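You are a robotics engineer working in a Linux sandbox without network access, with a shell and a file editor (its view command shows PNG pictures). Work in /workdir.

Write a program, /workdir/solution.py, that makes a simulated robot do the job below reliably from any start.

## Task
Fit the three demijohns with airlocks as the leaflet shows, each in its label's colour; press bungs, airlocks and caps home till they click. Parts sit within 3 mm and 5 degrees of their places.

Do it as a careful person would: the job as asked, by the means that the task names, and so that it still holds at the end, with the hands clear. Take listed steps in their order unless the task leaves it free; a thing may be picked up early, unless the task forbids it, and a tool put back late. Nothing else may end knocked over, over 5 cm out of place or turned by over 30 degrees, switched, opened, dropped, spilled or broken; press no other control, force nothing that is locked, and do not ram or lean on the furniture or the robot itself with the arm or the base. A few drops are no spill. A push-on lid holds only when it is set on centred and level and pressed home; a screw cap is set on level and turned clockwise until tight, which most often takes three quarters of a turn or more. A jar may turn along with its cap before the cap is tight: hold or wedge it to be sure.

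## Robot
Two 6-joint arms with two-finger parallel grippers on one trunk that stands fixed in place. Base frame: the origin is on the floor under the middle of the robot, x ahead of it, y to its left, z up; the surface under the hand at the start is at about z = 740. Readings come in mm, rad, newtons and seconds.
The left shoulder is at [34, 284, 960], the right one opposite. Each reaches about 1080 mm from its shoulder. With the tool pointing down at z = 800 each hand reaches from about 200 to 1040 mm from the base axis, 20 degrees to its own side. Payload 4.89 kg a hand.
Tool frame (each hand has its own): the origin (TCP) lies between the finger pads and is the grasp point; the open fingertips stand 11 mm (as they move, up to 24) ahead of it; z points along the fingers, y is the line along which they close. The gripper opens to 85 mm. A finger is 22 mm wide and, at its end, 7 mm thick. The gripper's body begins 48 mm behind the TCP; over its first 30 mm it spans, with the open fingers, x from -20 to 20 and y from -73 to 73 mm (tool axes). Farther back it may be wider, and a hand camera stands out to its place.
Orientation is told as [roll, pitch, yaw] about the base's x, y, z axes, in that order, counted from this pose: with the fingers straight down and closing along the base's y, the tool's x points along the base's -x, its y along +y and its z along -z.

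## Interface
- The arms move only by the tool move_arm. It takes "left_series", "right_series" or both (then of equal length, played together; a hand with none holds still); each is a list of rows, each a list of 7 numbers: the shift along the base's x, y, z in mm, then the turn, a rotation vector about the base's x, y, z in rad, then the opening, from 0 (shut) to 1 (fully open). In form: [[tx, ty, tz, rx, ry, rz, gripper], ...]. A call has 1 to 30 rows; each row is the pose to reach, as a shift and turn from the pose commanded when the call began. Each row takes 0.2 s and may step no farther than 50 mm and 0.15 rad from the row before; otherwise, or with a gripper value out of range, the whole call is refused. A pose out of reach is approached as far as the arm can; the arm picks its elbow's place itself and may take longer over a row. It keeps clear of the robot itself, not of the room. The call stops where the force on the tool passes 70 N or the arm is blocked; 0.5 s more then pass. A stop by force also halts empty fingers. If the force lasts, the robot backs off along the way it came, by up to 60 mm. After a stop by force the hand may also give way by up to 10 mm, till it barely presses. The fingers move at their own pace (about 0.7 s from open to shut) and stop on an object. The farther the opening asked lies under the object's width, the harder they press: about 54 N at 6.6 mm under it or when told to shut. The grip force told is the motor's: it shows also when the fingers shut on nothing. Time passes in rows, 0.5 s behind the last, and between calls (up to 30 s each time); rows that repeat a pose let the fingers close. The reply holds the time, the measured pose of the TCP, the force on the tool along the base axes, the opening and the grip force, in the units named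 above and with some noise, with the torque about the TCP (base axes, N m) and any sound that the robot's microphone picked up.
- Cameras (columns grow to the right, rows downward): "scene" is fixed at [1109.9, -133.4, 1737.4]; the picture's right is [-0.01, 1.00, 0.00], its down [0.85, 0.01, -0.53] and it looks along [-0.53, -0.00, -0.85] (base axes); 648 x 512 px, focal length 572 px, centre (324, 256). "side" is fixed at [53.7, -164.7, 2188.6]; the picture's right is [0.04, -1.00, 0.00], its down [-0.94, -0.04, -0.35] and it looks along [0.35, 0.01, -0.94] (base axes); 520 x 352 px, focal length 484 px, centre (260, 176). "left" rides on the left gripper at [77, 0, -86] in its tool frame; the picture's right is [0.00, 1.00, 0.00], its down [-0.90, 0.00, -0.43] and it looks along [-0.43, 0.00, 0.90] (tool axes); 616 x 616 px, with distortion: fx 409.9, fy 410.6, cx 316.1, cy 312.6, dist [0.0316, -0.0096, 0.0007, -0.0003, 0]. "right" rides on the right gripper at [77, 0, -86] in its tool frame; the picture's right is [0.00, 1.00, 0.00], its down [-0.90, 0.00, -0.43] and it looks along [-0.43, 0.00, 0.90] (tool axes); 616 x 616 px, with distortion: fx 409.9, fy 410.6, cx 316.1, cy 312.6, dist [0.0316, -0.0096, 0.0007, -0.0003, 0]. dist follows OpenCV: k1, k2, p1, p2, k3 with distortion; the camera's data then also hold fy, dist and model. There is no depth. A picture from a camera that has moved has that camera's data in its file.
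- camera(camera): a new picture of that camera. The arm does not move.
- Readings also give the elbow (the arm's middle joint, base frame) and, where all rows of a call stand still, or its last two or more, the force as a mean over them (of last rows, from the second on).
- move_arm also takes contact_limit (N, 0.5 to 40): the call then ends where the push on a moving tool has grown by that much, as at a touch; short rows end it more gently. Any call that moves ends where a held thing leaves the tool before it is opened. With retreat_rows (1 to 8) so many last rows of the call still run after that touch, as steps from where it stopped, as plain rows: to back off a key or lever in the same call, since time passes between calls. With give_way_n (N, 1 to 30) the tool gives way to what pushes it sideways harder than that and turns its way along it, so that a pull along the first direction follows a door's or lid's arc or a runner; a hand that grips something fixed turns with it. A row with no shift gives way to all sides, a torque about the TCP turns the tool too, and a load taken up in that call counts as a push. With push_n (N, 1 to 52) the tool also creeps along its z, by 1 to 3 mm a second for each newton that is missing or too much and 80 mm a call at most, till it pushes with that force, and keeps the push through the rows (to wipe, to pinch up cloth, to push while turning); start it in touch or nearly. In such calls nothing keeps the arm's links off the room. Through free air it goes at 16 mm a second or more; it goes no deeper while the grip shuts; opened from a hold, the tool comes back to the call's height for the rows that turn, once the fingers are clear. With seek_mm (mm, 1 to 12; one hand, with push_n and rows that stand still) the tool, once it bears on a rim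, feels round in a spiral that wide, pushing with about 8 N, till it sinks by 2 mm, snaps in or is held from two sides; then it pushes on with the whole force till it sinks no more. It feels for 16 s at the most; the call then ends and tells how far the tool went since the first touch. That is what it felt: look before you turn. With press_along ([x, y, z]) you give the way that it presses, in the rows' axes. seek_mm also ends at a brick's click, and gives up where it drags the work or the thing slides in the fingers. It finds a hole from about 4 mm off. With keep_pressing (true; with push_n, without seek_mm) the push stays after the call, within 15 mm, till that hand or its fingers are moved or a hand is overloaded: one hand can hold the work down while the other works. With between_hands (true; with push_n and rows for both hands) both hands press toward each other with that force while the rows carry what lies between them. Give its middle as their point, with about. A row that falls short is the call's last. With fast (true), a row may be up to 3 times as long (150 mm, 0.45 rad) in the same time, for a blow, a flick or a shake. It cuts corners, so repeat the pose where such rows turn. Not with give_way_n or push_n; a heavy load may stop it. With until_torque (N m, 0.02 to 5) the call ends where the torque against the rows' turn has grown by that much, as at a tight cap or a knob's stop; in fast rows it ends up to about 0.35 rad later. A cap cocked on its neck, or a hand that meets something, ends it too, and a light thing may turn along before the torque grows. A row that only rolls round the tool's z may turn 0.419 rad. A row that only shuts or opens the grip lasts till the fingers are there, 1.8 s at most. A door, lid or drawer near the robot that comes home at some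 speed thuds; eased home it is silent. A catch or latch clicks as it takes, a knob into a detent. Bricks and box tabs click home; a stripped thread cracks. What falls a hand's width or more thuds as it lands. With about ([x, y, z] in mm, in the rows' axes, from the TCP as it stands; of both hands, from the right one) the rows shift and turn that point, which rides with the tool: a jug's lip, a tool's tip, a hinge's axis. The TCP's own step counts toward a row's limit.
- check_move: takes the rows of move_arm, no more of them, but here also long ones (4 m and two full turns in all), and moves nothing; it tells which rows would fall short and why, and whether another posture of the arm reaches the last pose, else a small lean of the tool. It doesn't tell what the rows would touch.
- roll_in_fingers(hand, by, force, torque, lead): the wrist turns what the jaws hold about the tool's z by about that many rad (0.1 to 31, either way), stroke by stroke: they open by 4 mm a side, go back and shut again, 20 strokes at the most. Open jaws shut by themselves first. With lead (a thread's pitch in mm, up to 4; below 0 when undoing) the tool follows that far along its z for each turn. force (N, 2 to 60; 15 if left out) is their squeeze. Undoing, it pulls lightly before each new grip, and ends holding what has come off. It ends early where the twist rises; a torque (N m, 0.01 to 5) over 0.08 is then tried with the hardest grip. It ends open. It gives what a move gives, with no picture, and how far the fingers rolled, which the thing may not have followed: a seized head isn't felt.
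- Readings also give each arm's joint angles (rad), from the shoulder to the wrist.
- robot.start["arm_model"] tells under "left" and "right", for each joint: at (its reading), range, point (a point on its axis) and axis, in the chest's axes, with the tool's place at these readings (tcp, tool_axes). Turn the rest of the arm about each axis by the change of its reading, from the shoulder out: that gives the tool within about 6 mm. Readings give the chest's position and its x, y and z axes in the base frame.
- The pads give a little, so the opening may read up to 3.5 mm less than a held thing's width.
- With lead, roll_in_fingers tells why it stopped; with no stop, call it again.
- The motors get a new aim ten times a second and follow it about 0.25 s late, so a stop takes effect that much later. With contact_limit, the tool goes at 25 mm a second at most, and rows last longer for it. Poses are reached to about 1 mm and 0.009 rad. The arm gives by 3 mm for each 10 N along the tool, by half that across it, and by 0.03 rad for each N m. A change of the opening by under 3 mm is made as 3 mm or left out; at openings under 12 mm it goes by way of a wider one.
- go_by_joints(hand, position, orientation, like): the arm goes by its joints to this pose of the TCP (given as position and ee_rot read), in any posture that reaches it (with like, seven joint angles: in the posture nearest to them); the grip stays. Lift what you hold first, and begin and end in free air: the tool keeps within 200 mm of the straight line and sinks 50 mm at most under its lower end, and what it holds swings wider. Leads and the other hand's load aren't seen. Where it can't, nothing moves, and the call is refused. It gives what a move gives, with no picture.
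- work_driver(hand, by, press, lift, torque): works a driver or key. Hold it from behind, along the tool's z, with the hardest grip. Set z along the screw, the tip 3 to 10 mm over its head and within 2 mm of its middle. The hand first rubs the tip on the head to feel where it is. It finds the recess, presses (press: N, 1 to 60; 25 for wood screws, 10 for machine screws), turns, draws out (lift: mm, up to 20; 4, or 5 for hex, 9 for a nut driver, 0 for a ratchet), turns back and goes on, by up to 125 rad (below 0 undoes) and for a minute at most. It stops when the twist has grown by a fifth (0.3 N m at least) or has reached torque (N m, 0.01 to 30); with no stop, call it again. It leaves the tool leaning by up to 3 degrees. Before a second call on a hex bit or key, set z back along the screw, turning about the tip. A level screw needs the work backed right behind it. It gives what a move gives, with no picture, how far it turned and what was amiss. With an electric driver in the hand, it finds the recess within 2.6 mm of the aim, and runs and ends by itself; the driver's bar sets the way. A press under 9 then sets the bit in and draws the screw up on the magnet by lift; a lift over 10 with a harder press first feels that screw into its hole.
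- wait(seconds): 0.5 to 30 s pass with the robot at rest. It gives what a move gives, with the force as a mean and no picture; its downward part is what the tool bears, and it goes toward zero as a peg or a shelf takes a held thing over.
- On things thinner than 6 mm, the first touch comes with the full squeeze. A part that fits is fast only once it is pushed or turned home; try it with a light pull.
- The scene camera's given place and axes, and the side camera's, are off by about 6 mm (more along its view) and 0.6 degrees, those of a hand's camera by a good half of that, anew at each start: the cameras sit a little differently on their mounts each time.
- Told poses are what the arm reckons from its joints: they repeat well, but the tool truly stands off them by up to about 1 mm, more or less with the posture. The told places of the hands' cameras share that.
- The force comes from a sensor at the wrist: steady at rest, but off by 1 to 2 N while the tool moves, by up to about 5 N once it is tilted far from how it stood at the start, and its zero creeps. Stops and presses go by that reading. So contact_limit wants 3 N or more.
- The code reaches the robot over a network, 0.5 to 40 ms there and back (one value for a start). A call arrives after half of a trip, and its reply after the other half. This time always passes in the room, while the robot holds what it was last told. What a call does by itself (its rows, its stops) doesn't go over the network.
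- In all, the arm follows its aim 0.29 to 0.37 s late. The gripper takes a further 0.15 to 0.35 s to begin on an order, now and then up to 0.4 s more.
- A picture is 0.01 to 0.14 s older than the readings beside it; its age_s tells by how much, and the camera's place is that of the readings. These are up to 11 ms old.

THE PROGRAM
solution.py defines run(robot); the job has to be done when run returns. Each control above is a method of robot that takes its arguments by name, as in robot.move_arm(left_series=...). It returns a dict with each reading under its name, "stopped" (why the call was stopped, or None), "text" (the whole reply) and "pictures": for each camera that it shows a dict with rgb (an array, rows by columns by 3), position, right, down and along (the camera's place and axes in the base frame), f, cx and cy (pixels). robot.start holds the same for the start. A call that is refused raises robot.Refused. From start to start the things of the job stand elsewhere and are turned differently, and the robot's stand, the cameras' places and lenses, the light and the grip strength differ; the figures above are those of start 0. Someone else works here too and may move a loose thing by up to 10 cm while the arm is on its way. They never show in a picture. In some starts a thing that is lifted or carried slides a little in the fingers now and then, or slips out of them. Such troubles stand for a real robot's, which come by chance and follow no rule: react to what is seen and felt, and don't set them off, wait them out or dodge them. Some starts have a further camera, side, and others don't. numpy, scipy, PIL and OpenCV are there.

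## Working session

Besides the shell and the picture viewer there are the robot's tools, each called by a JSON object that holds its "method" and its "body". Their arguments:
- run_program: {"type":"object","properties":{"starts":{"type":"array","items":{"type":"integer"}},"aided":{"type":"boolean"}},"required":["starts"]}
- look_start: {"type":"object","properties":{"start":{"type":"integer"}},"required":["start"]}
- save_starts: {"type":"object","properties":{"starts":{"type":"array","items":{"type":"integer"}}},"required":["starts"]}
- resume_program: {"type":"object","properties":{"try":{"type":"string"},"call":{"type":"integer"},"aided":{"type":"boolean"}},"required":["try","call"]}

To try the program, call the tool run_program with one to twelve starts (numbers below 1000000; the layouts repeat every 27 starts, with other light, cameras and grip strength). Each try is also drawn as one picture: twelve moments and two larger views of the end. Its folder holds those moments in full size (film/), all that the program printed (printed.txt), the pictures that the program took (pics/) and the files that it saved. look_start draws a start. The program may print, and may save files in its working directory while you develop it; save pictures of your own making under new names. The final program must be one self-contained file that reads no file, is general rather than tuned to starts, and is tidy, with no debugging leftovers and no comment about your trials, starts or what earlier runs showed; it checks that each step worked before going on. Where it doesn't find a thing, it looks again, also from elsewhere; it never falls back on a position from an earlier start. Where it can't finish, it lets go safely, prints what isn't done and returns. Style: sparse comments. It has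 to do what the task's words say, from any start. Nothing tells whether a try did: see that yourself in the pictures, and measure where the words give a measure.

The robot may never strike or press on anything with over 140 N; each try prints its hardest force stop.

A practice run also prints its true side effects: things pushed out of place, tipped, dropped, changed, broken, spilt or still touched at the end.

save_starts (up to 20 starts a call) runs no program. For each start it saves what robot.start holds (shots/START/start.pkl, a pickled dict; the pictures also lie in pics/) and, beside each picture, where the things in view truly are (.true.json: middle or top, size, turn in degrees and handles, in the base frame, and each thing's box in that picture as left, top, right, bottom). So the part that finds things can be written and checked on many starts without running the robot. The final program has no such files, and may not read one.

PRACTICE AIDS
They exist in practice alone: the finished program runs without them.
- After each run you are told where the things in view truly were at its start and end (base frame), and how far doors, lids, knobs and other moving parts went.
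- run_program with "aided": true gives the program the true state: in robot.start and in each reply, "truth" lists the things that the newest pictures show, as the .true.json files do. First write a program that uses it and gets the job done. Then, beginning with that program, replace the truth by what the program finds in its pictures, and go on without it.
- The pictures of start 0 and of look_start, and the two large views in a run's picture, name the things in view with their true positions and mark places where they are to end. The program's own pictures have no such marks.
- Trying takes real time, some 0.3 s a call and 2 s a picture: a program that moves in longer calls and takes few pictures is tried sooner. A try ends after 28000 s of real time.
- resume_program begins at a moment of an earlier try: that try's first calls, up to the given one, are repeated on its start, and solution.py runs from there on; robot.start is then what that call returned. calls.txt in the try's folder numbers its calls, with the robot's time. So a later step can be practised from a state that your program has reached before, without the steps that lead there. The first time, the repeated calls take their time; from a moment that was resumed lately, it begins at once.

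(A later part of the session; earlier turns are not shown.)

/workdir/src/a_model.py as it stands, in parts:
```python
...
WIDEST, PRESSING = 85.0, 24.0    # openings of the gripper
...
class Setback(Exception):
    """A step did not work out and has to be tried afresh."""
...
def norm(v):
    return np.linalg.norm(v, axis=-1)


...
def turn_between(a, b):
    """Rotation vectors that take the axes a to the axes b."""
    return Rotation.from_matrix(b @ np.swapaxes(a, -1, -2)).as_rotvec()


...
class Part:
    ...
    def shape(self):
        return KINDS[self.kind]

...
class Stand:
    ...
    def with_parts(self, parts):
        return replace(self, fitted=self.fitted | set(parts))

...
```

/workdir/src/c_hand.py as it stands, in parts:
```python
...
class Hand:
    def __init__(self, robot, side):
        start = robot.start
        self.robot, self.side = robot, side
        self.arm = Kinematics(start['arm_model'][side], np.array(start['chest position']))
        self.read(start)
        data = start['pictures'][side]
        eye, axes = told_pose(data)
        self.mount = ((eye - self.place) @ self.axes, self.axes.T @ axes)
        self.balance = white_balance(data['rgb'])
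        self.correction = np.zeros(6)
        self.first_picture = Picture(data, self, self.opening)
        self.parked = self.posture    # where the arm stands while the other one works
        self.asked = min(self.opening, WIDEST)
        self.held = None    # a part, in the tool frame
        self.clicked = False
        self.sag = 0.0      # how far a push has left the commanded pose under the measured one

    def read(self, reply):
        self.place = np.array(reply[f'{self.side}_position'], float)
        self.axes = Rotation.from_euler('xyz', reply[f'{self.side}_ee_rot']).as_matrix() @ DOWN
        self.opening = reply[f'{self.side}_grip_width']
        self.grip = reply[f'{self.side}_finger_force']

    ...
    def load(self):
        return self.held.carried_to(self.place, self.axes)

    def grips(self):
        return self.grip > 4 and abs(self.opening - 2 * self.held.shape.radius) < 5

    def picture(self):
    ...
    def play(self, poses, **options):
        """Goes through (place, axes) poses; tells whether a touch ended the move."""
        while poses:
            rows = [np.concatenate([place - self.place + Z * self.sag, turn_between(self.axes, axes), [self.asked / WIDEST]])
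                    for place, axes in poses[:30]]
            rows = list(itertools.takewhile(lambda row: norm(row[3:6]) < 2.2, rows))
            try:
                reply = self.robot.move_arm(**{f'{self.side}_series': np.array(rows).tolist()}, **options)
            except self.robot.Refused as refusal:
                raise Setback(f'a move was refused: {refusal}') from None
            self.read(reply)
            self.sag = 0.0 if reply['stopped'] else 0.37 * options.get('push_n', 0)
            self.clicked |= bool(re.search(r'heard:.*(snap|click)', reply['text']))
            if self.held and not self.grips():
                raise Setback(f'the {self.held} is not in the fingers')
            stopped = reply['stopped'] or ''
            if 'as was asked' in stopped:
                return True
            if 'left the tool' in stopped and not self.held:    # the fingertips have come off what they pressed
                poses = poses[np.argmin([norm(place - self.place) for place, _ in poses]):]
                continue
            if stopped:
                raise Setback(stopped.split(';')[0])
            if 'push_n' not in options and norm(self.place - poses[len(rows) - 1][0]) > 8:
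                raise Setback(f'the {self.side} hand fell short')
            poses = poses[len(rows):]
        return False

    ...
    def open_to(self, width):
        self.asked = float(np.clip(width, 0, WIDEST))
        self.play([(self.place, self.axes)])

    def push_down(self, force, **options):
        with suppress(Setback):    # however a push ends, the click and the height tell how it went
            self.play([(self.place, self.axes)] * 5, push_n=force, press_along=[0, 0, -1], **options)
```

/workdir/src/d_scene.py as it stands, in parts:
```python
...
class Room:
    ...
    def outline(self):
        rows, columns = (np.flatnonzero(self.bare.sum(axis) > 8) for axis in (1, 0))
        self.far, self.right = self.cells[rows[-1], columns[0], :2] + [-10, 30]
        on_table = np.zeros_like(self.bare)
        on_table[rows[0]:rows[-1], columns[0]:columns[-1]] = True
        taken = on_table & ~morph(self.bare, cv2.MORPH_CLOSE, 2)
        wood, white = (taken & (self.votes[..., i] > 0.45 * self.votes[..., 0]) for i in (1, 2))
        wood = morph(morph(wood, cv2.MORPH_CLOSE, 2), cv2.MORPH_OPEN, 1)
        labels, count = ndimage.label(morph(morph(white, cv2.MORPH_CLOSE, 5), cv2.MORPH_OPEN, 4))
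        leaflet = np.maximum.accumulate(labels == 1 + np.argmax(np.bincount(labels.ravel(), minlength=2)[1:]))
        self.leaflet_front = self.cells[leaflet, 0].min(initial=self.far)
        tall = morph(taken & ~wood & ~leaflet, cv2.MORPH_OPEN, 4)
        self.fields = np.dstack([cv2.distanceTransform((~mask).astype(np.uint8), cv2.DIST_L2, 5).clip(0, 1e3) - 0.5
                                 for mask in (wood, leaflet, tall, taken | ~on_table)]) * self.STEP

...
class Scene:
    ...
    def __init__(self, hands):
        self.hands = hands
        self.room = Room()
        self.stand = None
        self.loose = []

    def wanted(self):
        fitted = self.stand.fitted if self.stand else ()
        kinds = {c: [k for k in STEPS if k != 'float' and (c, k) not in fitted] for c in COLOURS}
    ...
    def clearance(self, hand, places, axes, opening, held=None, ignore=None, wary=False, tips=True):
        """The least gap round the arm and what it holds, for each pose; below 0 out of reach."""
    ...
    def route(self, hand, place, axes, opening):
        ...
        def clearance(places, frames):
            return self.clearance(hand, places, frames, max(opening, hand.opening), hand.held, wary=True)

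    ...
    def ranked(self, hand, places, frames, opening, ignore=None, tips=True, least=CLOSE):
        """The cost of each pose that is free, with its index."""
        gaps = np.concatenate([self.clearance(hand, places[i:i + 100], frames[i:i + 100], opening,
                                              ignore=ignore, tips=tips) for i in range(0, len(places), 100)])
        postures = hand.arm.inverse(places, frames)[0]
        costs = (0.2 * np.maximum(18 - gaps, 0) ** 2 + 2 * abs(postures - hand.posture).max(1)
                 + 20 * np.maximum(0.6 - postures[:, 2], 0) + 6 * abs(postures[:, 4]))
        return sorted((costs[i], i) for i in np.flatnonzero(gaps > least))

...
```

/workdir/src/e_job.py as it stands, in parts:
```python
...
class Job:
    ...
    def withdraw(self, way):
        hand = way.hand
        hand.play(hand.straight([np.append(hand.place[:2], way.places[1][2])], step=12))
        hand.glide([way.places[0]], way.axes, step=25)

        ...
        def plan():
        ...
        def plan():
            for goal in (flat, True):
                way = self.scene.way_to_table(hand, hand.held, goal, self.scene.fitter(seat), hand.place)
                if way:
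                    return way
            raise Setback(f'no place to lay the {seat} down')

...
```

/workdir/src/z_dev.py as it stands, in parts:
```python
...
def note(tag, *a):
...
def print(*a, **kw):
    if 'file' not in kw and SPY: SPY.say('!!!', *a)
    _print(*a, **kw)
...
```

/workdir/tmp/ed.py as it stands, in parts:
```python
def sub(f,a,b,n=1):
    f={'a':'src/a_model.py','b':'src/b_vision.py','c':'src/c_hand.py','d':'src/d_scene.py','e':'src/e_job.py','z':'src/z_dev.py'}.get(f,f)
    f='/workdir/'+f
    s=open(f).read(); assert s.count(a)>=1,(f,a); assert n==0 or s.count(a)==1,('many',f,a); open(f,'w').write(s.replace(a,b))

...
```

```bash
cd /workdir && cat src/e_job.py
```

```text
# ---------------------------------------------------------------- the job

class Job:
    TRIES = 9

    def __init__(self, robot):
        self.hands = [Hand(robot, side) for side in ('right', 'left')]
        self.scene = Scene(self.hands)
        self.busy = self.hands[0]  # the hand at work; the other one is parked
        self.album = []           # pictures for the calibration; None once that is done
        self.last_place = {}      # where each part was last seen or held
        self.confirmed = False    # whether a search has just found the stand where it was thought to be
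        self.done = set()

    # ------------------------------------------------------------ getting about

    def park(self, hand):
        outward = np.sign(hand.arm.base[1])
        for angle in outward * np.array([0.45, 0.3, 0.15, 0, -0.15, -0.3, -0.45]):
            place, axes = hand.arm.base + 380 * heading(angle) + Z * 200, turn(Z * angle) @ DOWN
            if self.scene.clearance(hand, place[None], axes, WIDEST, wary=True)[0] > 2 * Scene.WIDE:
                if norm(place - hand.place) > 10:
                    hand.play(self.scene.route(hand, place, axes, hand.asked))
                break
        hand.parked = hand.posture

    def travel(self, hand, place, axes, opening):
        if hand is not self.busy:
            self.park(self.scene.other(hand))
            self.busy = hand
        poses = self.scene.route(hand, place, axes, hand.asked if hand.held else opening)
        if not hand.held:
            hand.asked = min(opening, WIDEST)
        hand.play(poses)

    def back_off(self, hand):
        """From among things up into free air."""
        scene, lengths = self.scene, np.arange(0.0, 330, 10)
        inward = unit((hand.arm.base - hand.place) * [1, 1, 0])
        best = (-np.inf, None)
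        for direction in (Z, -hand.axes[:, 2], unit(Z - hand.axes[:, 2]), unit(Z + 0.3 * inward), unit(Z + inward)):
            places = hand.place + np.outer(lengths, direction)
            safe = scene.clearance(hand, places, hand.axes, hand.opening, hand.held, wary=True) > Scene.WIDE
            if safe[0]:
                return
            if safe.any():
                end = np.argmax(safe) + 1
                merit = np.minimum(scene.clearance(hand, places[1:end], hand.axes, hand.opening), 10)
                merit = merit.min() + 0.3 * merit.mean() + 2 * direction[2]
                best = max(best, (merit, places[end - 1]), key=lambda option: option[0])
        hand.creep([hand.place + Z * 80 if best[1] is None else best[1]], limit=25)

    def arrive(self, plan):
        """Goes to the hover of the way that plan gives, and looks, till the way stands as planned."""
        looked = None
        for _ in range(6):
            way = plan()
            hand = way.hand
            if (hand is looked and norm(way.places[0] - hand.place) < 25
                    and norm(turn_between(hand.axes, way.axes)) < 0.15):
                if not hand.held:
                    hand.asked = way.opening
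                hand.glide(way.places[:1], way.axes, step=10)
                return way
            self.travel(hand, way.places[0], way.axes, way.opening)
            looked = hand if self.look(hand) else None
        raise Setback('things keep changing')

    def withdraw(self, way):
        hand = way.hand
        hand.play(hand.straight([np.append(hand.place[:2], way.places[1][2])], step=12))
        hand.glide([way.places[0]], way.axes, step=25)

    # ------------------------------------------------------------ looking

    def digest(self, picture):
        """Takes in what a picture shows; tells whether the stand is where it was."""
        scene, hand = self.scene, picture.hand
        if hand.held:
            self.check_hold(picture)
        load = hand.held and hand.held.carried_to(picture.tool_place, picture.tool_axes)
        if scene.stand:
            fit = track_stand(picture, scene.stand, scene.stand.centre, load.solids() if load else [],
                              5.0 if self.album is None else 14.0)
            note('stand', picture, fit)
            if fit.count > 80 and fit.support < 0.5:
                if not self.confirmed or fit.support < 0.3:
                    return False
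            elif fit.count > 250:
                scene.stand = fit.thing
        scene.take_in(picture, load)
        return True

    def look(self, hand):
        """Tells whether the hand has stayed in place; it leaves it to find a stand that has moved."""
        picture = hand.picture()
        if self.album is not None:
            self.album.append(picture.afresh())
        stayed = self.digest(picture)
        if not stayed:
            self.locate_stand(hand)
        return stayed

    def views(self, hands, spots, screens):
        """High poses within reach, each with the spots that it shows."""
        grid = table_grid(np.arange(400, 901, 100), np.arange(-650, 451, 100)).reshape(-1, 3) + Z * 350
        places, frames = (np.array(column) for column in zip(*itertools.product(grid, turned_onto(-Z, Z, 8))))
        views = []
        for hand in hands:
            sample_picture = hand.first_picture
            usable = np.pad(sample_picture.clear_of([])[20:-20, 20:-20], 20)
            usable = morph(usable, cv2.MORPH_ERODE, 12).astype(np.float32)
            within = hand.arm.inverse(places, frames)[1]
            for place, axes in zip(places[within], frames[within]):
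                eye = place + axes @ hand.mount[0]
                alike = sample_picture.tool_place + (spots - place) @ axes @ sample_picture.tool_axes.T
                shown = (sample(usable, sample_picture.project(alike)[None])[0] > 0.5) & (norm(spots - eye) < 620)
                views.append((hand, place, axes, shown & ~hidden(spots, eye, screens)))
        return views

    def go_to_view(self, views, weights):
        """Moves to the view that shows the most weight, and takes it off the list; gives it, or None."""
        def merit(view):
            hand, place, axes, shown = view
            effort = norm(place - hand.place) / 4000 + norm(turn_between(hand.axes, axes)) / 20
            return weights[shown].sum() * (1 - effort - 0.25 * (hand is not self.busy))
        views.sort(key=merit)
        while views and weights[views[-1][3]].sum() >= 1:
            hand, place, axes, _ = view = views.pop()
            if self.scene.clearance(hand, place[None], axes, WIDEST, hand.held, wary=True)[0] > Scene.WIDE:
                self.travel(hand, place, axes, WIDEST)
                return view
        return None

    def stand_in(self, pictures):
        rough, old = find_stand(pictures), self.scene.stand
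        if rough is None or old and rough.colours != old.colours:
            return None
        rough = rough.with_parts(old.fitted if old else ())
        fits = [track_stand(picture, rough, rough.centre, reach=14) for picture in pictures]
        fit = max(fits, key=lambda f: f.support * f.count)
        note('found', pictures[0], fit)
        return fit.thing if fit.support > 0.4 and fit.count > 200 else None

    def locate_stand(self, hand=None):
        old = self.scene.stand
        middle, span = (old.centre, 260) if old else (np.array([700.0, 0, TABLE]), 500)
        spots = middle + Z * 30 + table_grid([-130, -55, 20], np.linspace(-span, span, 13)).reshape(-1, 3) * [1, 1, 0]
        views = [view for view in self.views([hand] if hand else self.hands, spots, []) if view[1][0] < middle[0] - 60]
        weights = np.ones(len(spots))
        for _ in range(6):
            view = self.go_to_view(views, weights)
            if view is None:
                break
            picture = view[0].picture()
            stand = self.stand_in([picture])
            if stand:
                self.confirmed = bool(old) and norm(stand.centre - old.centre) < 4
                self.scene.stand = stand
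                self.digest(picture)
                return
            weights[view[3]] *= 0.6
        raise Setback('the stand is not to be seen')

    def search(self, found, near=None):
        """Looks over the table, view by view, till found() or till nothing is left to see."""
        scene = self.scene
        spots = scene.room.cells[::6, ::6].reshape(-1, 3) + Z * 12
        spots = spots[scene.stand.hull().distance(spots) > 12]
        views = self.views([self.busy] if self.busy.held else self.hands, spots, [scene.stand.hull(6)])
        unseen = np.ones(len(spots))
        focus = 1 if near is None else 0.2 + 3 * np.exp(-(norm((spots - near)[:, :2]) / 130) ** 2)
        for count in range(24):
            bare = morph(scene.room.bare, cv2.MORPH_DILATE, 12)
            index = np.rint((spots[:, :2] - scene.room.cells[0, 0, :2]) / Room.STEP).astype(int)
            weights = unseen * focus * bare[index[:, 0], index[:, 1]]
            if found(max(weights[view[3]].sum() for view in views)):
                return True
            view = self.go_to_view(views, weights)
            if view is None:
                return False
            if self.look(view[0]):
                unseen[view[3]] *= 0.04
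        return found(0)

    def calibrate_camera(self, hand):
        """Views one part from all round, which shows how the camera truly sits on its mount."""
        scene = self.scene
        marks = sorted((part for part in scene.loose if not part.lying and part.score > 0.85),
                       key=lambda part: abs(norm((part.centre - hand.arm.base)[:2]) - 560)
                       - min(scene.stand.hull().distance(part.centre), part.centre[1] - scene.room.right - 100, 220))
        for mark, angle in itertools.product(marks[:1], (-2.1, -0.7, 0.7, 2.1)):
            axes = turn(Z * (bearing(mark.centre - hand.arm.base) + angle)) @ DOWN
            places = mark.centre + np.outer(np.arange(110, 330, 20), Z)
            free = scene.clearance(hand, places, axes, WIDEST, wary=True) > Scene.WIDE
            if free.any():
                self.travel(hand, places[np.argmax(free)], axes, WIDEST)
                self.look(hand)
        sightings = [(picture, part) for picture in self.album if picture.hand is hand
                     for part in picture.parts if part.score > 0.85 and not part.lying]
        hand.correction, miss = calibrate(sightings)
        note('calibrated', hand, len(sightings), miss)

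    def survey(self):
        scene = self.scene
        pictures = [hand.first_picture for hand in self.hands]
        scene.stand = self.stand_in(pictures)
        for picture in pictures:
            scene.take_in(picture)
        self.album += [picture.afresh() for picture in pictures]
        for hand in self.hands:
            self.park(hand)
        if not scene.stand:
            self.locate_stand()
        self.search(lambda gain: gain < 12 or gain < 40 and not self.missing())
        for hand in sorted(self.hands, key=lambda hand: hand is not self.busy):
            self.calibrate_camera(hand)
        scene.room = Room()
        for picture in self.album:
            self.digest(picture.afresh())
        self.album = None

    def candidates(self, seat):
        return sorted((part for part in self.scene.loose if str(part) == str(seat)), key=lambda part: -part.score)

    def missing(self):
        stand = self.scene.stand
        seats = [str(stand.seat(kind, colour)) for kind in STEPS for colour in COLOURS
                 if (colour, kind) not in stand.fitted]
        return Counter(seats) - Counter(str(part) for part in self.scene.loose if part.score > 0.8)

    # ------------------------------------------------------------ taking and laying down

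    def check_hold(self, picture):
        """Measures how the part lies in the fingers."""
        hand = picture.hand
        place, axes = picture.tool_place, picture.tool_axes
        pivot = place + axes[:, 2] * (fingertip(hand.opening) - 8)
        load, closing = hand.held.carried_to(place, axes), axes[:, 1]
        across = np.cross(closing, load.axis) * (4 if load.kind == 'airlock' else 0.3)
        fit = fit_edges(picture, load, pivot,
                        [twist(load.axis * 5), twist(across), twist(spin=closing * 0.1), twist(closing * 0.6)])
        note('hold', picture, fit)
        if fit.support > 0.35:
            hand.held = fit.thing.seen_from(place, axes)

    def take(self, part, seat, to_fit=True):
        """Picks a part up; gives the way by which it did."""
        scene = self.scene

        def plan():
            nonlocal part
            near = [p for p in self.candidates(seat) if norm(p.centre - part.centre) < 130]
            if not near:
                raise Setback(f'the {seat} is not where it was')
            part = min(near, key=lambda p: norm(p.centre - part.centre))
            self.last_place[str(part)] = part.centre
            way = scene.way_to_grasp(part, seat, to_fit)
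            if not way:
                raise Blocked(part)
            return way

        way = self.arrive(plan)
        hand = way.hand
        note('grasp', way, part)
        if hand.creep(way.places[1:]):
            raise Setback(f'something is in the way of the {part}')
        picture = hand.picture()
        others = scene.stand.solids()
        fit = refine_resting(picture, part, others)
        share = colour_share(picture, fit.thing, others)
        note('at grasp', picture, fit, share)
        scene.loose.remove(part)
        if fit.support < 0.35 or share is not None and share < 0.25:
            raise Setback(f'the {part} is not between the fingers')
        seen = right_way_round(picture, fit.thing, others)
        if seen.axis @ part.axis < 0:
            scene.loose.append(seen)
            raise Setback(f'the {part} lies the other way round')
        shift = (fit.thing.centre - way.axes @ way.held.centre - hand.place) * [1, 1, 0]
        if norm(shift) > 1.5:
            hand.creep([hand.place + shift], step=3)
        held = fit.thing.seen_from(hand.place, hand.axes)
        hand.held = replace(held, centre=held.centre * [1, 0, 1], axis=unit(held.axis * [1, 0, 1]))
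        hand.open_to(2 * part.shape.radius - part.shape.squeeze)
        self.withdraw(way)
        return way

    def lay_down(self, hand, seat, flat):
        def plan():
            for goal in (flat, True):
                way = self.scene.way_to_table(hand, hand.held, goal, self.scene.fitter(seat), hand.place)
                if way:
                    return way
            raise Setback(f'no place to lay the {seat} down')

        way = self.arrive(plan)
        note('lay', way)
        if hand.creep([way.places[1], way.places[2] + Z * 6]):
            raise Setback('something is in the way on the table')
        hand.creep([way.places[2] - Z * 2], step=2, limit=4)
        self.scene.loose.append(replace(hand.load, score=0.75))
        hand.held = None
        hand.open_to(way.opening)
        self.withdraw(way)
        self.look(hand)

    def shift(self, part):
        """Moves a part to an open spot."""
        seat = self.scene.stand.seat(part.kind, COLOURS[1] if part.kind == 'float' else part.colour)
        way = self.take(part, seat, to_fit=False)
        self.lay_down(way.hand, seat, rests_flat_next(part))

    def clear_the_back(self):
        """Brings forward the parts that the growing stacks would put out of reach."""
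        scene = self.scene
        for part in list(scene.loose):
            if part.kind != 'collar' and scene.stand.hull().distance(part.centre) < 200 and not scene.stays_free(part):
                note('back', part)
                try:
                    self.shift(part)
                except Setback as setback:
                    self.recover(setback)
                    self.let_go()

    def make_room(self, part):
        """Moves the nearest neighbour of a part away, or has a closer look if there is none to move."""
        for other in sorted(self.scene.loose, key=lambda p: norm(p.centre - part.centre)):
            if 1 < norm(other.centre - part.centre) < 120:
                with suppress(Blocked):
                    return self.shift(other)
        looks = itertools.count()
        self.search(lambda gain: next(looks) > 1, part.centre)
        raise Setback(f'there is no free grasp of the {part}')

    def let_go(self):
        """Sets down what is held."""
        hand = self.busy
        self.persist(lambda: self.lay_down(hand, hand.load, hand.held.kind == 'airlock'), lambda: not hand.held)

    # ------------------------------------------------------------ fitting

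    def aim(self, hand, kind, colour):
        """Looks at the held part and its seat; gives the tool's pose with the part home."""
        picture = hand.picture()
        self.check_hold(picture)
        load = hand.held.carried_to(picture.tool_place, picture.tool_axes)
        stand = replace(self.scene.stand, focus=colour)
        motions = [twist(X * 5), twist(Y * 5)] + [twist(Z * 2.5)] * (kind == 'airlock')
        fit = fit_edges(picture, stand, stand.centre, motions, load.solids())
        note('mouth', picture, fit)
        if fit.support < (0.25 if self.confirmed else 0.4):
            raise Astray(f'the {colour} demijohn is not where it was')
        tilt = np.cross(load.axis, Z)
        axes = turn(tilt * (norm(tilt) > 0.025)) @ picture.tool_axes
        return fit.thing.seat(kind, colour).centre - axes @ hand.held.centre, axes

    def insert(self, hand, kind, colour):
        scene, shape = self.scene, KINDS[kind]
        opening = 2 * shape.radius + 10

        def plan():
            way = fit_for_seat(hand.held) and scene.way_to_seat(hand, hand.held, scene.stand.seat(kind, colour), opening)
            if not way:
                raise Awkward()
            return way

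        way = self.arrive(plan)
        note('seat', way)
        if hand.creep(way.places[1:2]):
            raise Setback(f'something is in the way over the {colour} demijohn')
        for attempt in range(4):
            if self.engage(hand, kind, colour, attempt):
                break
        else:
            raise Setback(f'the {hand.held} does not go in')
        hand.held = None
        hand.open_to(opening)
        scene.stand = scene.stand.with_parts([(colour, kind)])
        self.confirmed = False
        if hand.clicked:
            self.done.add((colour, kind))
        self.withdraw(way)
        if not shape.push and is_seated(hand.picture(), scene.stand, kind, colour):
            self.done.add((colour, kind))

    def engage(self, hand, kind, colour, attempt):
        """Lowers the held part onto its seat and pushes it; lifts it again unless it has gone in."""
        shape = KINDS[kind]
        home, axes = self.aim(hand, kind, colour)
        if norm((home - hand.place)[:2]) > 3 or norm(turn_between(hand.axes, axes)) > 0.06:
            hand.settle(home + Z * shape.poised, axes)
            home, axes = self.aim(hand, kind, colour)
        hand.settle(home + Z * (shape.poised - 3), axes)
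        note('aimed', hand, home)
        hand.clicked = False
        touched = hand.creep([home - Z * 5], axes, step=2.5, limit=4)
        proud = hand.place[2] - home[2]
        note('descended', hand, touched, proud, shape.travel)
        if not touched and not hand.clicked:
            raise Astray(f'the {hand.held} finds no seat')
        if shape.push and not hand.clicked and proud < shape.travel + 4:
            if attempt or proud > shape.entered:
                hand.push_down(shape.push, seek_mm=4)
            else:
                hand.push_down(shape.push)
            proud = hand.place[2] - home[2]
            note('pushed', hand, proud)
        if hand.clicked or proud < shape.proud:
            return True
        hand.glide([home + Z * shape.poised], axes, step=5)
        return False

    def confirm(self, kind, colour):
        """Looks whether a part is on its seat, and presses it home with the fingertips if it is to click."""
        scene = self.scene

        def plan():
            way = scene.way_to_press(scene.stand.seat(kind, colour), self.busy)
            if not way:
                raise Setback(f'no way to the {colour} {kind}')
            return way

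        way = self.arrive(plan)
        hand, seat = way.hand, scene.stand.seat(kind, colour)
        if seat.shape.push:
            hand.clicked = False
            if hand.creep(way.places[1:2]):
                raise Setback(f'something is in the way over the {colour} demijohn')
            there = hand.creep([way.places[2] - Z * 4], step=3, limit=4)
            note('touched', hand, there, hand.place[2] - way.places[2][2])
            if there:
                hand.push_down(52)
            home = hand.clicked or there and hand.place[2] - way.places[2][2] < 0.5
            note('pressed', hand, hand.place[2] - way.places[2][2])
        else:
            there = home = is_seated(hand.picture(), scene.stand, kind, colour)
        if home:
            self.done.add((colour, kind))
        elif not there:
            scene.stand = scene.stand.without(kind, colour)
        if seat.shape.push:
            self.withdraw(way)
        if not home:
            raise Setback(f'the {seat} is not home')

    def fetch(self, kind, colour):
        """Gets the part for a seat into a hand, by way of the table where one grasp won't do."""
        scene = self.scene
        seat = scene.stand.seat(kind, colour)
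        if not self.candidates(seat):
            self.search(lambda gain: self.candidates(seat), self.last_place.get(str(seat)))
        parts = self.candidates(seat)
        if not parts:    # it may have fallen onto its seat
            scene.stand = scene.stand.with_parts([(colour, kind)])
            raise Setback(f'the {seat} is not on the table')
        part = min(parts, key=lambda p: norm(p.centre - seat.centre) - 2000 * min(p.score, 0.8))
        try:
            way = self.take(part, seat)
        except Blocked as blocked:
            return self.make_room(*blocked.args)
        if not way.fits:
            self.lay_down(way.hand, seat, rests_flat_next(part))

    def advance(self, kind, colour):
        """Takes the next step towards having this part fitted."""
        seat = self.scene.stand.seat(kind, colour)
        hand = self.busy
        if hand.held and str(hand.held) != str(seat):
            self.let_go()
        elif hand.held:
            try:
                self.insert(hand, kind, colour)
            except Awkward:
                self.lay_down(hand, seat, kind == 'airlock')
        elif (colour, kind) in self.scene.stand.fitted:
            self.confirm(kind, colour)
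        else:
            self.fetch(kind, colour)

    def recover(self, setback):
        print(f'Trying again: {setback}')
        hand = self.busy
        if hand.held and not hand.grips():
            self.last_place[str(hand.held)] = hand.load.centre
            hand.held = None
        with suppress(Setback):
            self.back_off(hand)
            if isinstance(setback, Astray):
                self.locate_stand(hand)
            else:
                self.look(hand)

    def persist(self, step, finished):
        """Repeats a step till the work is finished; tells whether it is."""
        setbacks = 0
        for _ in range(4 * self.TRIES):
            if finished() or setbacks == self.TRIES:
                break
            try:
                step()
            except Setback as setback:
                setbacks += 1
                self.recover(setback)
        return finished()

    def work(self):
        if not self.persist(self.survey, lambda: self.album is None):
            return
        for kind in STEPS:
            if kind in ('collar', 'airlock'):
                self.clear_the_back()
            for colour in self.scene.stand.colours:
                note('step', kind, colour)
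                if not self.persist(lambda: self.advance(kind, colour), lambda: (colour, kind) in self.done):
                    return

    def finish(self):
        self.let_go()
        for hand in self.hands:
            with suppress(Setback):
                self.back_off(hand)
                self.park(hand)
        left = [f'{colour} {kind}' for kind in STEPS for colour in COLOURS if (colour, kind) not in self.done]
        print('Not done: ' + ', '.join(left) if left else 'All three demijohns are fitted.')


def run(robot):
    job = Job(robot)
    job.work()
    job.finish()
```

```bash
cd /workdir && cat tmp/ed.py tmp/t6.py tmp/v3.py tmp/s1.py tmp/log.sh tmp/replay.py; ls; ls runs 2>/dev/null | tail -30; nproc
```

```text
def sub(f,a,b,n=1):
    f={'a':'src/a_model.py','b':'src/b_vision.py','c':'src/c_hand.py','d':'src/d_scene.py','e':'src/e_job.py','z':'src/z_dev.py'}.get(f,f)
    f='/workdir/'+f
    s=open(f).read(); assert s.count(a)>=1,(f,a); assert n==0 or s.count(a)==1,('many',f,a); open(f,'w').write(s.replace(a,b))

def between(f,a,b,new):
    f='/workdir/'+{'a':'src/a_model.py','b':'src/b_vision.py','c':'src/c_hand.py','d':'src/d_scene.py','e':'src/e_job.py','z':'src/z_dev.py'}[f]
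    s=open(f).read(); assert s.count(a)==1,(f,a); i=s.index(a); j=s.index(b,i); open(f,'w').write(s[:i]+new+s[j:])
exec(open('/workdir/tmp/replay.py').read())
note=lambda *a:None
R={}
for run in sys.argv[1:]:
  prev=None
  for s in states(run):
    if s['tag']=='at grasp': prev='new'
    if s['tag']!='hold' or prev!='new': continue
    prev=None
    pic,t,st,lo=restore(s); place,axes=pic.tool_place,pic.tool_axes
    load=pic.hand.held.carried_to(place,axes); closing=axes[:,1]
    tp=[p for p in s['truth'] if p['name'].endswith(load.kind) and norm(p['centre']-load.centre)<15]
    if not tp: continue
    pivot = place + axes[:, 2] * (fingertip(pic.opening) - 8)
    across = np.cross(closing, load.axis) * (4 if load.kind == 'airlock' else 0.3)
    mot=[twist(load.axis * 5), twist(across), twist(spin=closing * 0.1), twist(closing * 0.6)]
    a=fit_edges(pic,load,pivot,mot,search=False); b=fit_edges(pic,load,pivot,mot)
    def e(p): return [norm(p.centre-tp[0]['centre']),abs(np.degrees(angle_between(p.axis,Z))-tp[0]['tilt'])]
    row=e(load)+e(a.thing)+[a.support]+e(b.thing)+[b.support]
    R.setdefault(load.kind,[]).append(row)
    if max(row[0],row[2],row[5])>2.2 or max(row[1],row[3],row[6])>3: print(run,s['pic'],load.kind,np.round(row,2).tolist())
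for k,v in R.items(): v=np.array(v); print(k,len(v),'mean',v.mean(0).round(2).tolist(),'max',v.max(0).round(2).tolist())
exec(open('/workdir/tmp/lib.py').read())
E=[];sc=[];tt=[];sup=[]
for n in range(47):
    s,T=load_start(n); parts,stand,holder=truth_parts(T)
    pics=[Picture(s['pictures'][k],FakeHand(s,k),85) for k in ('left','right')]
    st=find_stand(pics)
    if st is None: print(n,'NO STAND'); continue
    fits=[track_stand(p,st,st.centre,reach=12) for p in pics]
    if 0: print(n,(st.centre-stand.centre)[:2],round(st.yaw,2),st.colours==stand.colours,[((f.thing.centre-stand.centre)[:2].round(0),round(f.support,2),f.count) for f in fits])
    for p,f in zip(pics,fits):
        t=time.time(); F=find_parts(p,(f.thing if f.support>0.3 else stand).solids(),{**{c:['collar','bung','airlock','cap'] for c in COLOURS},'white':['float']},[]); tt.append(time.time()-t)
        for part in F:
            near=min(parts,key=lambda q:norm(q.centre-part.centre))
            if str(near)!=str(part) or norm(near.centre-part.centre)>14 or near.axis@part.axis<0.97: print(n,'BAD',p.hand.side,part,round(part.score,2),'|',near,(part.centre-near.centre),part.axis,p.project(part.centre))
            else: sc.append((part.kind,part.score))
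        for q in parts:
            P=q.edges(p.eye)[0]
            if p.shows(P,p.gripper+stand.solids(),12).mean()>0.95 and norm(q.centre-p.eye)<680 and not any(norm(f.centre-q.centre)<20 for f in F): print(n,'MISS',p.hand.side,q,p.project(q.centre))
for k in KINDS: print(k,np.percentile([v for a,v in sc if a==k],[0,5,50,100]))
print(np.mean(tt),np.max(tt))
# s1.py RUN tag pic pic ...
exec(open('/workdir/tmp/replay.py').read())
L=[]; half=int(os.environ.get('HALF',85)); sc=int(os.environ.get('SC',3))
for s in states(sys.argv[1]):
    if s['tag'] in sys.argv[2].split(',') and str(s['pic']) in sys.argv[3:]:
        pic,t,st,loose=restore(s)
        load=pic.hand.held and pic.hand.held.carried_to(pic.tool_place,pic.tool_axes)
        im=draw(pic,[t],sc=sc,others=load.solids() if load and isinstance(t,Stand) else ())
        c=t.centre if isinstance(t,Part) else (load.centre if load else t.centre+Z*150)
        im=crop(pic,im,c,half,sc).copy(); cv2.putText(im,f"{s['pic']} {s['tag']}",(4,16),0,.55,(255,255,255),1); L.append(im)
montage(L,min(len(L),int(os.environ.get('COLS',3))))
# log.sh RUN:START [FROM_CALL [TO_CALL]]
f=$(ls -d /workdir/runs/$(printf %03d ${1%:*})_start${1#*:})/log.txt
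awk -v a=${2:-0} -v b=${3:-99999} '{n=substr($1,2)+0} /^\[/ && n>=a && n<=b' $f | grep -v 'changed by as much' | grep -v '\. stops so far: [^|]*$' | sed 's/; the commanded pose .*//; s/  */ /g; s/\[ /[/g; s/ \]/]/g' | cut -c1-${W:-190}
"""exec this, then: job = replay(run, stop=N). Runs src against a tape."""
import pickle, json, glob, os, sys
for f in sorted(glob.glob('/workdir/src/*.py')):
    exec(compile(open(f).read(), f, 'exec'))
exec(open('/workdir/tmp/lib.py').read().split('\n',3)[3])
class End(BaseException): pass
def load_all(f):
    out=[]
    with open(f,'rb') as h:
        while True:
            try: out.append(pickle.load(h))
            except EOFError: return out
def rundir(run):
    if ":" in str(run): return "/workdir/runs/%03d_start%s"%(int(run.split(":")[0]),run.split(":")[1])
    return glob.glob(f'/workdir/runs/{int(run):03d}_*')[0]
def rgb_of(f): return cv2.imread(f)[...,::-1].copy()
def pic_files(run): return [f for f in sorted(glob.glob(rundir(run)+'/pics/*.png'),key=lambda f:int(os.path.basename(f).split('_')[0])) if not os.path.basename(f).startswith('000')]
class Tape:
    class Refused(Exception): pass
    def __init__(s, run, stop=None, strict=False):
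        d=rundir(run); s.files=pic_files(run); s.stop=stop; s.strict=strict
        s.T=load_all(d+'/tape.pkl'); s.start=s.T[0][2]; s.i=0; s.p=0
        for k,v in s.start['pictures'].items(): v['rgb']=rgb_of(f'{d}/pics/000_{k}.png')
    def step(s, what, kw):
        if s.i==s.stop or s.i+1>=len(s.T): raise End('end')
        s.i+=1; w,k,r=s.T[s.i]
        if w!=what or set(k)!=set(kw): raise End(f'diverged at {s.i}: {w} {list(k)} vs {what} {list(kw)}')
        return r
    def move_arm(s, **kw): return s.step('move',kw)
    def camera(s, **kw):
        r=dict(s.step('camera',kw)); r['pictures']={k:dict(v,rgb=rgb_of(s.files[s.p])) for k,v in r['pictures'].items()}; s.p+=1
        return r
def replay(run, stop=None, robot=None):
    global SPY, JOB
    os.makedirs('/workdir/tmp/rp',exist_ok=True); os.chdir('/workdir/tmp/rp')
    for f in glob.glob('*.pkl'): os.remove(f)
    SPY=Spy(robot or Tape(run,stop)); JOB=Job(SPY)
    try: JOB.work()
    except End as e: _print(e); JOB.tb=sys.exc_info()[2]
    os.chdir('/workdir')
    return JOB
def frames(job):
    tb=job.tb; out={}
    while tb: out[tb.tb_frame.f_code.co_name]=tb.tb_frame.f_locals; tb=tb.tb_next
    return out
def room_image(r):
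    im = np.dstack([r.fields[..., i] < 0 for i in range(3)]).astype('u1') * 200 + r.bare[..., None].astype('u1') * 55
    return cv2.resize(im[::-1,::-1], None, fx=2, fy=2, interpolation=0)
class H: pass
def states(run):
    files=pic_files(run); d=rundir(run); out=[]
    for s in load_all(d+'/states.pkl'):
        s=dict(s); s['file']=files[s['pic']-1] if s['pic'] else f"{d}/pics/000_{s['side']}.png"; out.append(s)
    return out
def restore(s):
    h=H(); h.mount,h.balance,h.correction,h.side,h.opening=s['mount'],s['balance'],s['correction'],s['side'],s['opening']
    h.held=s['held'] and Part(**s['held'])
    pic=Picture(dict(s['data'],rgb=rgb_of(s['file'])),h,s['opening'])
    thing=(Part if 'kind' in s['thing'] else Stand)(**s['thing'])
    return pic,thing,s['stand'] and Stand(**s['stand']),[Part(**p) for p in s['loose']]
def crop(pic,im,point,half,sc):
    u,v=((pic.project(point)+.5)*sc).astype(int); h=half*sc
    return cv2.copyMakeBorder(im,h,h,h,h,0)[v:v+2*h,u:u+2*h]
__pycache__
old
pics
runs
shots
solution.py
src
start0
tmp
003_start0
004_start0
005_start0
006_start0
007_start0
009_start0
010_start0
011_start0
012_start0
013_start0
014_start16
014_start19
014_start3
014_start8
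015_start1
015_start12
015_start2
015_start3
015_start4
015_start5
015_start7
015_start8
016_start1
017_start1
018_start1
019_start1
2
```

```bash
cd /workdir && cp -r src old/src_run15 && cat > tmp/p1.py <<'EOF'
exec(open('/workdir/tmp/ed.py').read())
# 1
sub('d',"return self.clearance(hand, places, frames, max(opening, hand.opening), hand.held, wary=True)","return self.clearance(hand, places, frames, opening, hand.held, wary=True)")
sub('e',"""        if not hand.held:
            hand.asked = min(opening, WIDEST)
        hand.play(poses)
""","""        if not hand.held:
            hand.asked = min(opening, WIDEST)
            poses = [(hand.place, hand.axes)] * 4 * int(hand.opening > opening + 8) + poses
        hand.play(poses)
""")
# 2, 3
sub('d',"""        self.stand = None
        self.loose = []

    def wanted""","""        self.stand = None
        self.loose = []
        self.shunned = []    # ways that have ended in a setback

    def wanted""")
sub('d',"""        costs = (0.2 * np.maximum(18 - gaps, 0) ** 2 + 2 * abs(postures - hand.posture).max(1)
                 + 20 * np.maximum(0.6 - postures[:, 2], 0) + 6 * abs(postures[:, 4]))
""","""        costs = (0.2 * np.maximum(18 - gaps, 0) ** 2 + 20 * np.maximum(0.6 - postures[:, 2], 0) + 6 * abs(postures[:, 4])
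                 + 2 * norm(postures - hand.posture) + 3 * (norm(turn_between(hand.axes, frames)) > 0.1))
        for way in self.shunned:
            costs += 30 * (way.hand is hand) * ((norm(places - way.places[-1]) < 40)
                                                & (norm(turn_between(way.axes, frames)) < 0.4))
""")
sub('e',"""            way = plan()
            hand = way.hand
            if (hand is looked""","""            way = self.last_way = plan()
            hand = way.hand
            if (hand is looked""")
sub('e',"""        self.done = set()
""","""        self.last_way = None
        self.done = set()
""")
sub('e',"""        hand = self.busy
        if hand.held and not hand.grips():
""","""        hand = self.busy
        self.scene.shunned += [self.last_way] * bool(self.last_way)
        self.last_way = None
        if hand.held and not hand.grips():
""")
sub('e',"""                note('step', kind, colour)
""","""                note('step', kind, colour)
                self.scene.shunned.clear()
""")
# 4
sub('c',"""        return self.grip > 4 and abs(self.opening - 2 * self.held.shape.radius) < 5
""","""        return self.grip > 4
""")
sub('e',"""        hand.open_to(2 * part.shape.radius - part.shape.squeeze)
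        self.withdraw(way)
""","""        hand.open_to(2 * part.shape.radius - part.shape.squeeze)
        if hand.opening > 2 * part.shape.radius + 4:
            hand.held = None
            hand.open_to(way.opening)
            raise Setback(f'what the fingers meet is too wide for the {part}')
        self.withdraw(way)
""")
# 7
sub('d',"""        rows, columns = (np.flatnonzero(self.bare.sum(axis) > 8) for axis in (1, 0))
        self.far, self.right = self.cells[rows[-1], columns[0], :2] + [-10, 30]
""","""        rows, columns = (np.flatnonzero(counts >= share * counts.max())
                         for counts, share in ((self.bare.sum(1), 0.2), (self.bare.sum(0), 0.4)))
        self.far, self.right = self.cells[rows[-1], columns[0], :2] + [-10, 5]
""")
sub('d',"on_table[rows[0]:rows[-1], columns[0]:columns[-1]] = True","on_table[rows[0]:rows[-1], columns[0]:columns[-1]] = True")
# 8
sub('c',"""        self.sag = 0.0      # how far a push has left the commanded pose under the measured one
""","")
sub('c',"place - self.place + Z * self.sag,","place - self.place,")
sub('c',"""            self.sag = 0.0 if reply['stopped'] else 0.37 * options.get('push_n', 0)
""","")
sub('c',"""            self.play([(self.place, self.axes)] * 5, push_n=force, press_along=[0, 0, -1], **options)
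""","""            self.play([(self.place, self.axes)] * 5, push_n=force, press_along=[0, 0, -1], **options)
            self.play([(self.place, self.axes)] * 5, push_n=4, press_along=[0, 0, -1])
""")
sub('e',"""        hand.held = None
        hand.open_to(opening)
        scene.stand = scene.stand.with_parts([(colour, kind)])
        self.confirmed = False
        if hand.clicked:
            self.done.add((colour, kind))
        self.withdraw(way)
""","""        scene.stand = scene.stand.with_parts([(colour, kind)])
        self.confirmed = False
        if hand.clicked:
            self.done.add((colour, kind))
        hand.held = None
        hand.open_to(opening)
        self.withdraw(way)
""")
sub('e',"hand.place[2] - way.places[2][2] < 0.5","hand.place[2] - way.places[2][2] < 2.5")
EOF
python tmp/p1.py; grep -h "pressed\|touched" runs/015_*/log.txt | sed 's/  */ /g' | cut -c1-100 | head -70
```

```text
[172 p53 392s] touched 1.0 5.8 F [-0.9, -0.7, 1.1] w 24.4 0.0
[173 p53 393s] pressed -0.4 click F [-3.6, -0.3, 40.0] w 25.2 4.9
[202 p58 443s] touched 1.0 5.1 F [-0.4, -0.4, 1.5] w 24.1 0.1
[203 p58 444s] pressed -0.6 click F [-3.5, -1.2, 45.0] w 25.2 4.5
[231 p63 489s] touched 1.0 6.2 F [0.3, 0.3, 0.9] w 24.1 0.0
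[232 p63 491s] pressed -0.1 click F [0.7, -0.5, 3.8] w 23.5 0.1
[145 p43 357s] touched 1.0 5.3 F [0.6, 0.1, 1.2] w 24.3 0.1
[146 p43 358s] pressed -0.4 click F [-0.6, -0.6, 4.4] w 20.9 0.0
[172 p48 404s] touched 1.0 5.0 F [-0.1, -0.7, 1.8] w 24.3 0.0
[173 p48 406s] pressed -0.6 click F [1.3, -0.3, 41.5] w 24.7 4.1
[206 p56 462s] touched 1.0 5.6 F [0.3, 0.2, 0.8] w 24.3 0.1
[207 p56 464s] pressed -0.6 click F [-1.1, -1.9, 39.3] w 24.7 3.8
[143 p43 350s] touched 1.0 3.8 F [-0.4, 0.1, -0.4] w 24.0 0.1
[144 p43 352s] pressed -0.4 click F [-10.1, -1.6, 49.0] w 26.0 6.3
[171 p48 401s] touched 1.0 5.4 F [0.0, 0.0, -0.6] w 24.4 0.1
[172 p48 403s] pressed 0.0 click F [-3.3, -2.6, 45.4] w 16.4 11.2
[151 p43 335s] touched 1.0 4.8 F [-1.2, 0.5, 1.1] w 23.6 0.0
[152 p43 337s] pressed 0.2 click F [-5.7, 0.3, 45.3] w 24.7 4.8
[179 p48 383s] touched 1.0 4.9 F [-0.9, -0.1, 1.0] w 24.3 0.1
[180 p48 386s] pressed 0.6 click F [-6.5, 2.9, 48.6] w 16.7 11.1
[207 p53 428s] touched 1.0 6.0 F [-1.0, -0.2, 1.3] w 23.6 0.2
[208 p53 429s] pressed 0.2 click F [-5.3, 0.1, 41.3] w 24.7 5.3
[168 p51 372s] touched 1.0 5.2 F [-0.9, 0.2, 1.1] w 23.5 0.0
[169 p51 373s] pressed 0.0 click F [-2.8, -1.1, 45.8] w 24.4 4.1
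[194 p56 421s] touched 1.0 5.5 F [-0.2, 0.6, 0.7] w 23.5 0.0
[195 p56 423s] pressed -0.2 click F [-3.8, -1.2, 39.5] w 24.4 3.7
[220 p61 468s] touched 1.0 6.0 F [-0.3, 0.8, 0.7] w 24.0 0.1
[221 p61 470s] pressed -0.1 click F [-6.1, -2.8, 39.9] w 24.9 4.7
[165 p46 380s] touched 1.0 5.8 F [-0.7, -0.7, 0.3] w 24.3 0.0
[166 p46 383s] pressed 0.7 click F [-2.3, -1.7, 41.6] w 17.3 13.2
[192 p51 432s] touched 1.0 5.3 F [-1.1, -0.4, 0.3] w 24.0 0.1
[193 p51 433s] pressed 0.3 click F [-5.9, -1.7, 44.5] w 25.3 4.9
[225 p57 498s] touched 1.0 7.2 F [-0.4, -0.7, 0.8] w 24.0 0.5
[226 p57 500s] pressed 0.4 click F [3.7, -1.2, 38.8] w 25.0 3.6
[493 p129 1072s] touched 1.0 0.9 F [0.2, -0.2, 2.1] w 23.7 0.4
[494 p129 1073s] pressed 0.6 F [-0.2, 1.0, 45.9] w 24.3 3.8
[502 p131 1084s] touched 1.0 0.9 F [0.7, 0.1, 2.6] w 23.7 0.4
[503 p131 1086s] pressed 0.4 F [0.0, -0.8, 46.3] w 24.3 3.8
```

```bash
cd /workdir && grep -h "room far" runs/015_*/log.txt runs/014_*/log.txt | cut -c1-150; bash tmp/log.sh 15:2 | tail -32
```

```text
[57 p21 152s] room far 1210.0 right -775.0 leaflet 1005.0 missing {}
[61 p22 185s] room far 1210.0 right -745.0 leaflet 975.0 missing {}
[53 p20 137s] room far 1110.0 right -750.0 leaflet 855.0 missing {}
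[60 p21 159s] room far 1210.0 right -850.0 leaflet 975.0 missing {}
[53 p21 128s] room far 1160.0 right -700.0 leaflet 950.0 missing {}
[44 p18 108s] room far 1210.0 right -905.0 leaflet 1000.0 missing {}
[43 p18 105s] room far 1115.0 right -850.0 leaflet 890.0 missing {}
[61 p21 175s] room far 1260.0 right -750.0 leaflet 1035.0 missing {}
[44 p17 98s] room far 1165.0 right -600.0 leaflet 935.0 missing {}
[52 p20 133s] room far 1260.0 right -805.0 leaflet 1040.0 missing {}
[59 p21 156s] room far 1210.0 right -855.0 leaflet 975.0 missing {}
[61 p23 168s] room far 1260.0 right -770.0 leaflet 1035.0 missing {}
[206 p61 503s] stand left 0.65/218 [670.4 -139.4] 0.2 err [0.4 0.6] 0.2
[207 p61 506s] grasp left [746.1 84.9 777.9] hover [0. 0. 215.] z [0. 0. -10.] x [2.6 9.7 0.] gap 20 held [0. 0. 23.9] fits err [0.1 9.9 -3.] tilt 0/64
[209 p62 515s] at grasp 0.26/151 0.95 [746.1 81.9 754.] err [0.1 6.9 -3.] tilt 0/64
[209 p62 515s] !!! Trying again: the red bung is not between the fingers
[211 p63 524s] stand left 0.69/209 [670.3 -139.7] 0.3 err [0.3 0.3] 0.3
[213 p64 526s] stand left 0.62/222 [670.3 -139.6] 0.2 err [0.3 0.4] 0.2
[214 p64 529s] grasp left [746.1 84.9 777.9] hover [0. 0. 215.] z [0. 0. -10.] x [2.6 9.7 0.] gap 20 held [0. 0. 23.9] fits err [0.1 9.9 -3.] tilt 0/64
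[216 p65 538s] at grasp 0.26/151 0.96 [745.8 81.7 754.] err [-0.2 6.7 -3.] tilt 0/64
[216 p65 538s] !!! Trying again: the red bung is not between the fingers
[218 p66 547s] stand left 0.67/214 [670.4 -136.6] 0.1 err [0.4 3.4] 0.1
[220 p67 549s] stand left 0.64/220 [670.6 -139.6] 0.2 err [0.6 0.4] 0.2
[221 p67 552s] grasp left [746.2 85. 777.9] hover [0. 0. 215.] z [0. 0. -10.] x [2.6 9.7 0.] gap 20 held [0. 0. 23.9] fits err [0.2 10. -3.] tilt 0/64
[223 p68 562s] at grasp 0.25/151 0.95 [745.9 81.8 754.] err [-0.1 6.8 -3.] tilt 0/64
[223 p68 562s] !!! Trying again: the red bung is not between the fingers
[225 p69 570s] stand left 0.68/209 [670.6 -140.] 0.3 err [0.6 -0.] 0.3
[227 p70 573s] stand left 0.63/220 [670.4 -139.7] 0.2 err [0.4 0.3] 0.2
[228 p70 576s] grasp left [746.1 84.9 777.9] hover [0. 0. 215.] z [0. 0. -10.] x [2.6 9.7 0.] gap 20 held [0. 0. 23.9] fits err [0.1 9.9 -3.] tilt 0/64
[230 p71 585s] at grasp 0.24/151 0.94 [746.1 81.9 754.] err [0.1 6.9 -3.] tilt 0/64
[230 p71 585s] !!! Trying again: the red bung is not between the fingers
[232 p72 593s] stand left 0.67/214 [670.5 -139.6] 0.3 err [0.5 0.4] 0.3
[234 p73 596s] stand left 0.64/226 [670.5 -139.3] 0.3 err [0.5 0.7] 0.3
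[235 p73 599s] grasp left [746.2 85.2 777.9] hover [0. 0. 215.] z [0. 0. -10.] x [2.6 9.7 0.] gap 20 held [0. 0. 23.9] fits err [0.2 10.2 -3.] tilt 0/64
[237 p74 608s] at grasp 0.26/151 0.96 [746. 81.9 754.] err [0. 6.9 -3.] tilt 0/64
[237 p74 608s] !!! Trying again: the red bung is not between the fingers
[239 p75 617s] stand left 0.69/209 [670.4 -139.7] 0.3 err [0.4 0.3] 0.3
[241 p76 619s] stand left 0.64/216 [670.6 -139.7] 0.2 err [0.6 0.3] 0.2
[242 p76 622s] grasp left [746.3 85. 777.9] hover [0. 0. 215.] z [0. 0. -10.] x [2.6 9.7 0.] gap 20 held [0. 0. 23.9] fits err [0.3 10. -3.] tilt 0/64
[244 p77 631s] at grasp 0.26/151 0.85 [745.8 85.1 754.] err [-0.2 10.1 -3.] tilt 0/64
[244 p77 631s] !!! Trying again: the red bung is not between the fingers
[246 p78 640s] stand left 0.66/211 [670.5 -140.] 0.3 err [0.5 -0.] 0.3
[248 p78 646s] !!! Not done: red bung, red airlock, yellow airlock, blue airlock, red float, yellow float, blue float, red cap, yellow cap, blue cap
[248 p78 646s] !!! calls 248 pics 78 clock 646 real 816 in robot 597
```

```bash
cd /workdir && cat > tmp/r1.py <<'EOF'
import glob,cv2,numpy as np,re
for d in sorted(glob.glob('runs/01[45]_*')):
    im=cv2.imread(d+'/room.png')[::2,::2]
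    bare=(im[...,0]==55)|(im[...,0]==255)
    xs=np.arange(250,1450,5.);ys=np.arange(-1100,850,5.)
    L=open(d+'/log.txt').read()
    m=re.findall(r'stand \w+ \S+ \[\s*(\S+)\s+(\S+)\s*\]',L)[8]
    sx,sy=map(float,m)
    out=[]
    for sh in (0.1,0.2,0.3,0.4,0.5):
        r=np.flatnonzero(bare.sum(1)>=sh*bare.sum(1).max()); c=np.flatnonzero(bare.sum(0)>=sh*bare.sum(0).max())
        out.append(f'{sh}: x {xs[r[0]]:.0f} {xs[r[-1]]-sx:.0f} y {ys[c[0]]-sy:.0f} {ys[c[-1]]-sy:.0f}')
    print(d[5:],sx,sy,' | '.join(out))
EOF
python tmp/r1.py; python - <<'EOF'
import json,glob
for n in range(0,27,3):
    T=json.load(open(glob.glob(f'/workdir/shots/{n}/pics/*scene.true.json')[0]))
    T=T if isinstance(T,list) else T.get('things',T)
    print(n,[(t['name'],t['centre'] if 'centre' in t else t) for t in T if 'stand' in t['name'] or 'leaf' in t['name']][:3])
EOF
```

```text
014_start16 716.4 8.7 0.1: x 250 454 y -639 641 | 0.2: x 250 449 y -639 641 | 0.3: x 270 449 y -639 636 | 0.4: x 270 449 y -639 636 | 0.5: x 270 339 y -639 636
014_start19 820.2 -188.8 0.1: x 250 445 y -641 639 | 0.2: x 340 445 y -641 639 | 0.3: x 370 445 y -641 639 | 0.4: x 370 445 y -641 639 | 0.5: x 370 295 y -641 639
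014_start3 764.2 -233.7 0.1: x 250 456 y -646 634 | 0.2: x 320 451 y -646 634 | 0.3: x 320 451 y -646 634 | 0.4: x 320 451 y -646 634 | 0.5: x 320 451 y -641 634
014_start8 819.9 -140.3 0.1: x 250 450 y -660 640 | 0.2: x 260 445 y -650 640 | 0.3: x 370 445 y -640 640 | 0.4: x 370 445 y -640 640 | 0.5: x 370 445 y -635 635
015_start1 769.5 -138.8 0.1: x 250 450 y -641 639 | 0.2: x 320 446 y -636 639 | 0.3: x 320 446 y -636 634 | 0.4: x 320 446 y -636 634 | 0.5: x 320 320 y -636 634
015_start12 768.9 -139.4 0.1: x 250 446 y -636 639 | 0.2: x 250 446 y -636 639 | 0.3: x 320 446 y -636 634 | 0.4: x 320 446 y -636 634 | 0.5: x 320 446 y -636 634
015_start2 673.5 -136.2 0.1: x 250 446 y -644 636 | 0.2: x 250 446 y -644 636 | 0.3: x 250 446 y -644 636 | 0.4: x 250 442 y -644 636 | 0.5: x 250 442 y -639 636
015_start3 769.9 -238.9 0.1: x 250 445 y -636 639 | 0.2: x 320 445 y -636 639 | 0.3: x 320 445 y -636 639 | 0.4: x 320 445 y -636 639 | 0.5: x 320 310 y -636 639
015_start4 717.5 -89.7 0.1: x 250 452 y -640 640 | 0.2: x 250 448 y -635 640 | 0.3: x 270 448 y -635 640 | 0.4: x 270 448 y -635 635 | 0.5: x 275 448 y -635 635
015_start5 777.0 -194.5 0.1: x 250 443 y -726 644 | 0.2: x 275 443 y -696 640 | 0.3: x 320 438 y -646 640 | 0.4: x 320 438 y -640 640 | 0.5: x 320 433 y -640 640
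015_start7 669.4 -234.1 0.1: x 250 451 y -646 634 | 0.2: x 250 451 y -641 634 | 0.3: x 250 446 y -641 634 | 0.4: x 250 446 y -641 634 | 0.5: x 250 446 y -641 634
015_start8 822.2 -140.7 0.1: x 250 448 y -639 641 | 0.2: x 260 443 y -639 641 | 0.3: x 370 443 y -634 636 | 0.4: x 370 443 y -634 636 | 0.5: x 370 438 y -634 636
0 [('demijohn stand', [670.0, -140.0, 827.0])]
3 []
6 [('demijohn stand', [670.0, -40.0, 827.0])]
9 [('demijohn stand', [670.0, -140.0, 827.0])]
12 [('demijohn stand', [770.0, -140.0, 827.0])]
15 [('demijohn stand', [720.0, -90.0, 827.0])]
18 [('demijohn stand', [670.0, -240.0, 827.0])]
21 [('demijohn stand', [670.0, -240.0, 827.0])]
24 []
```

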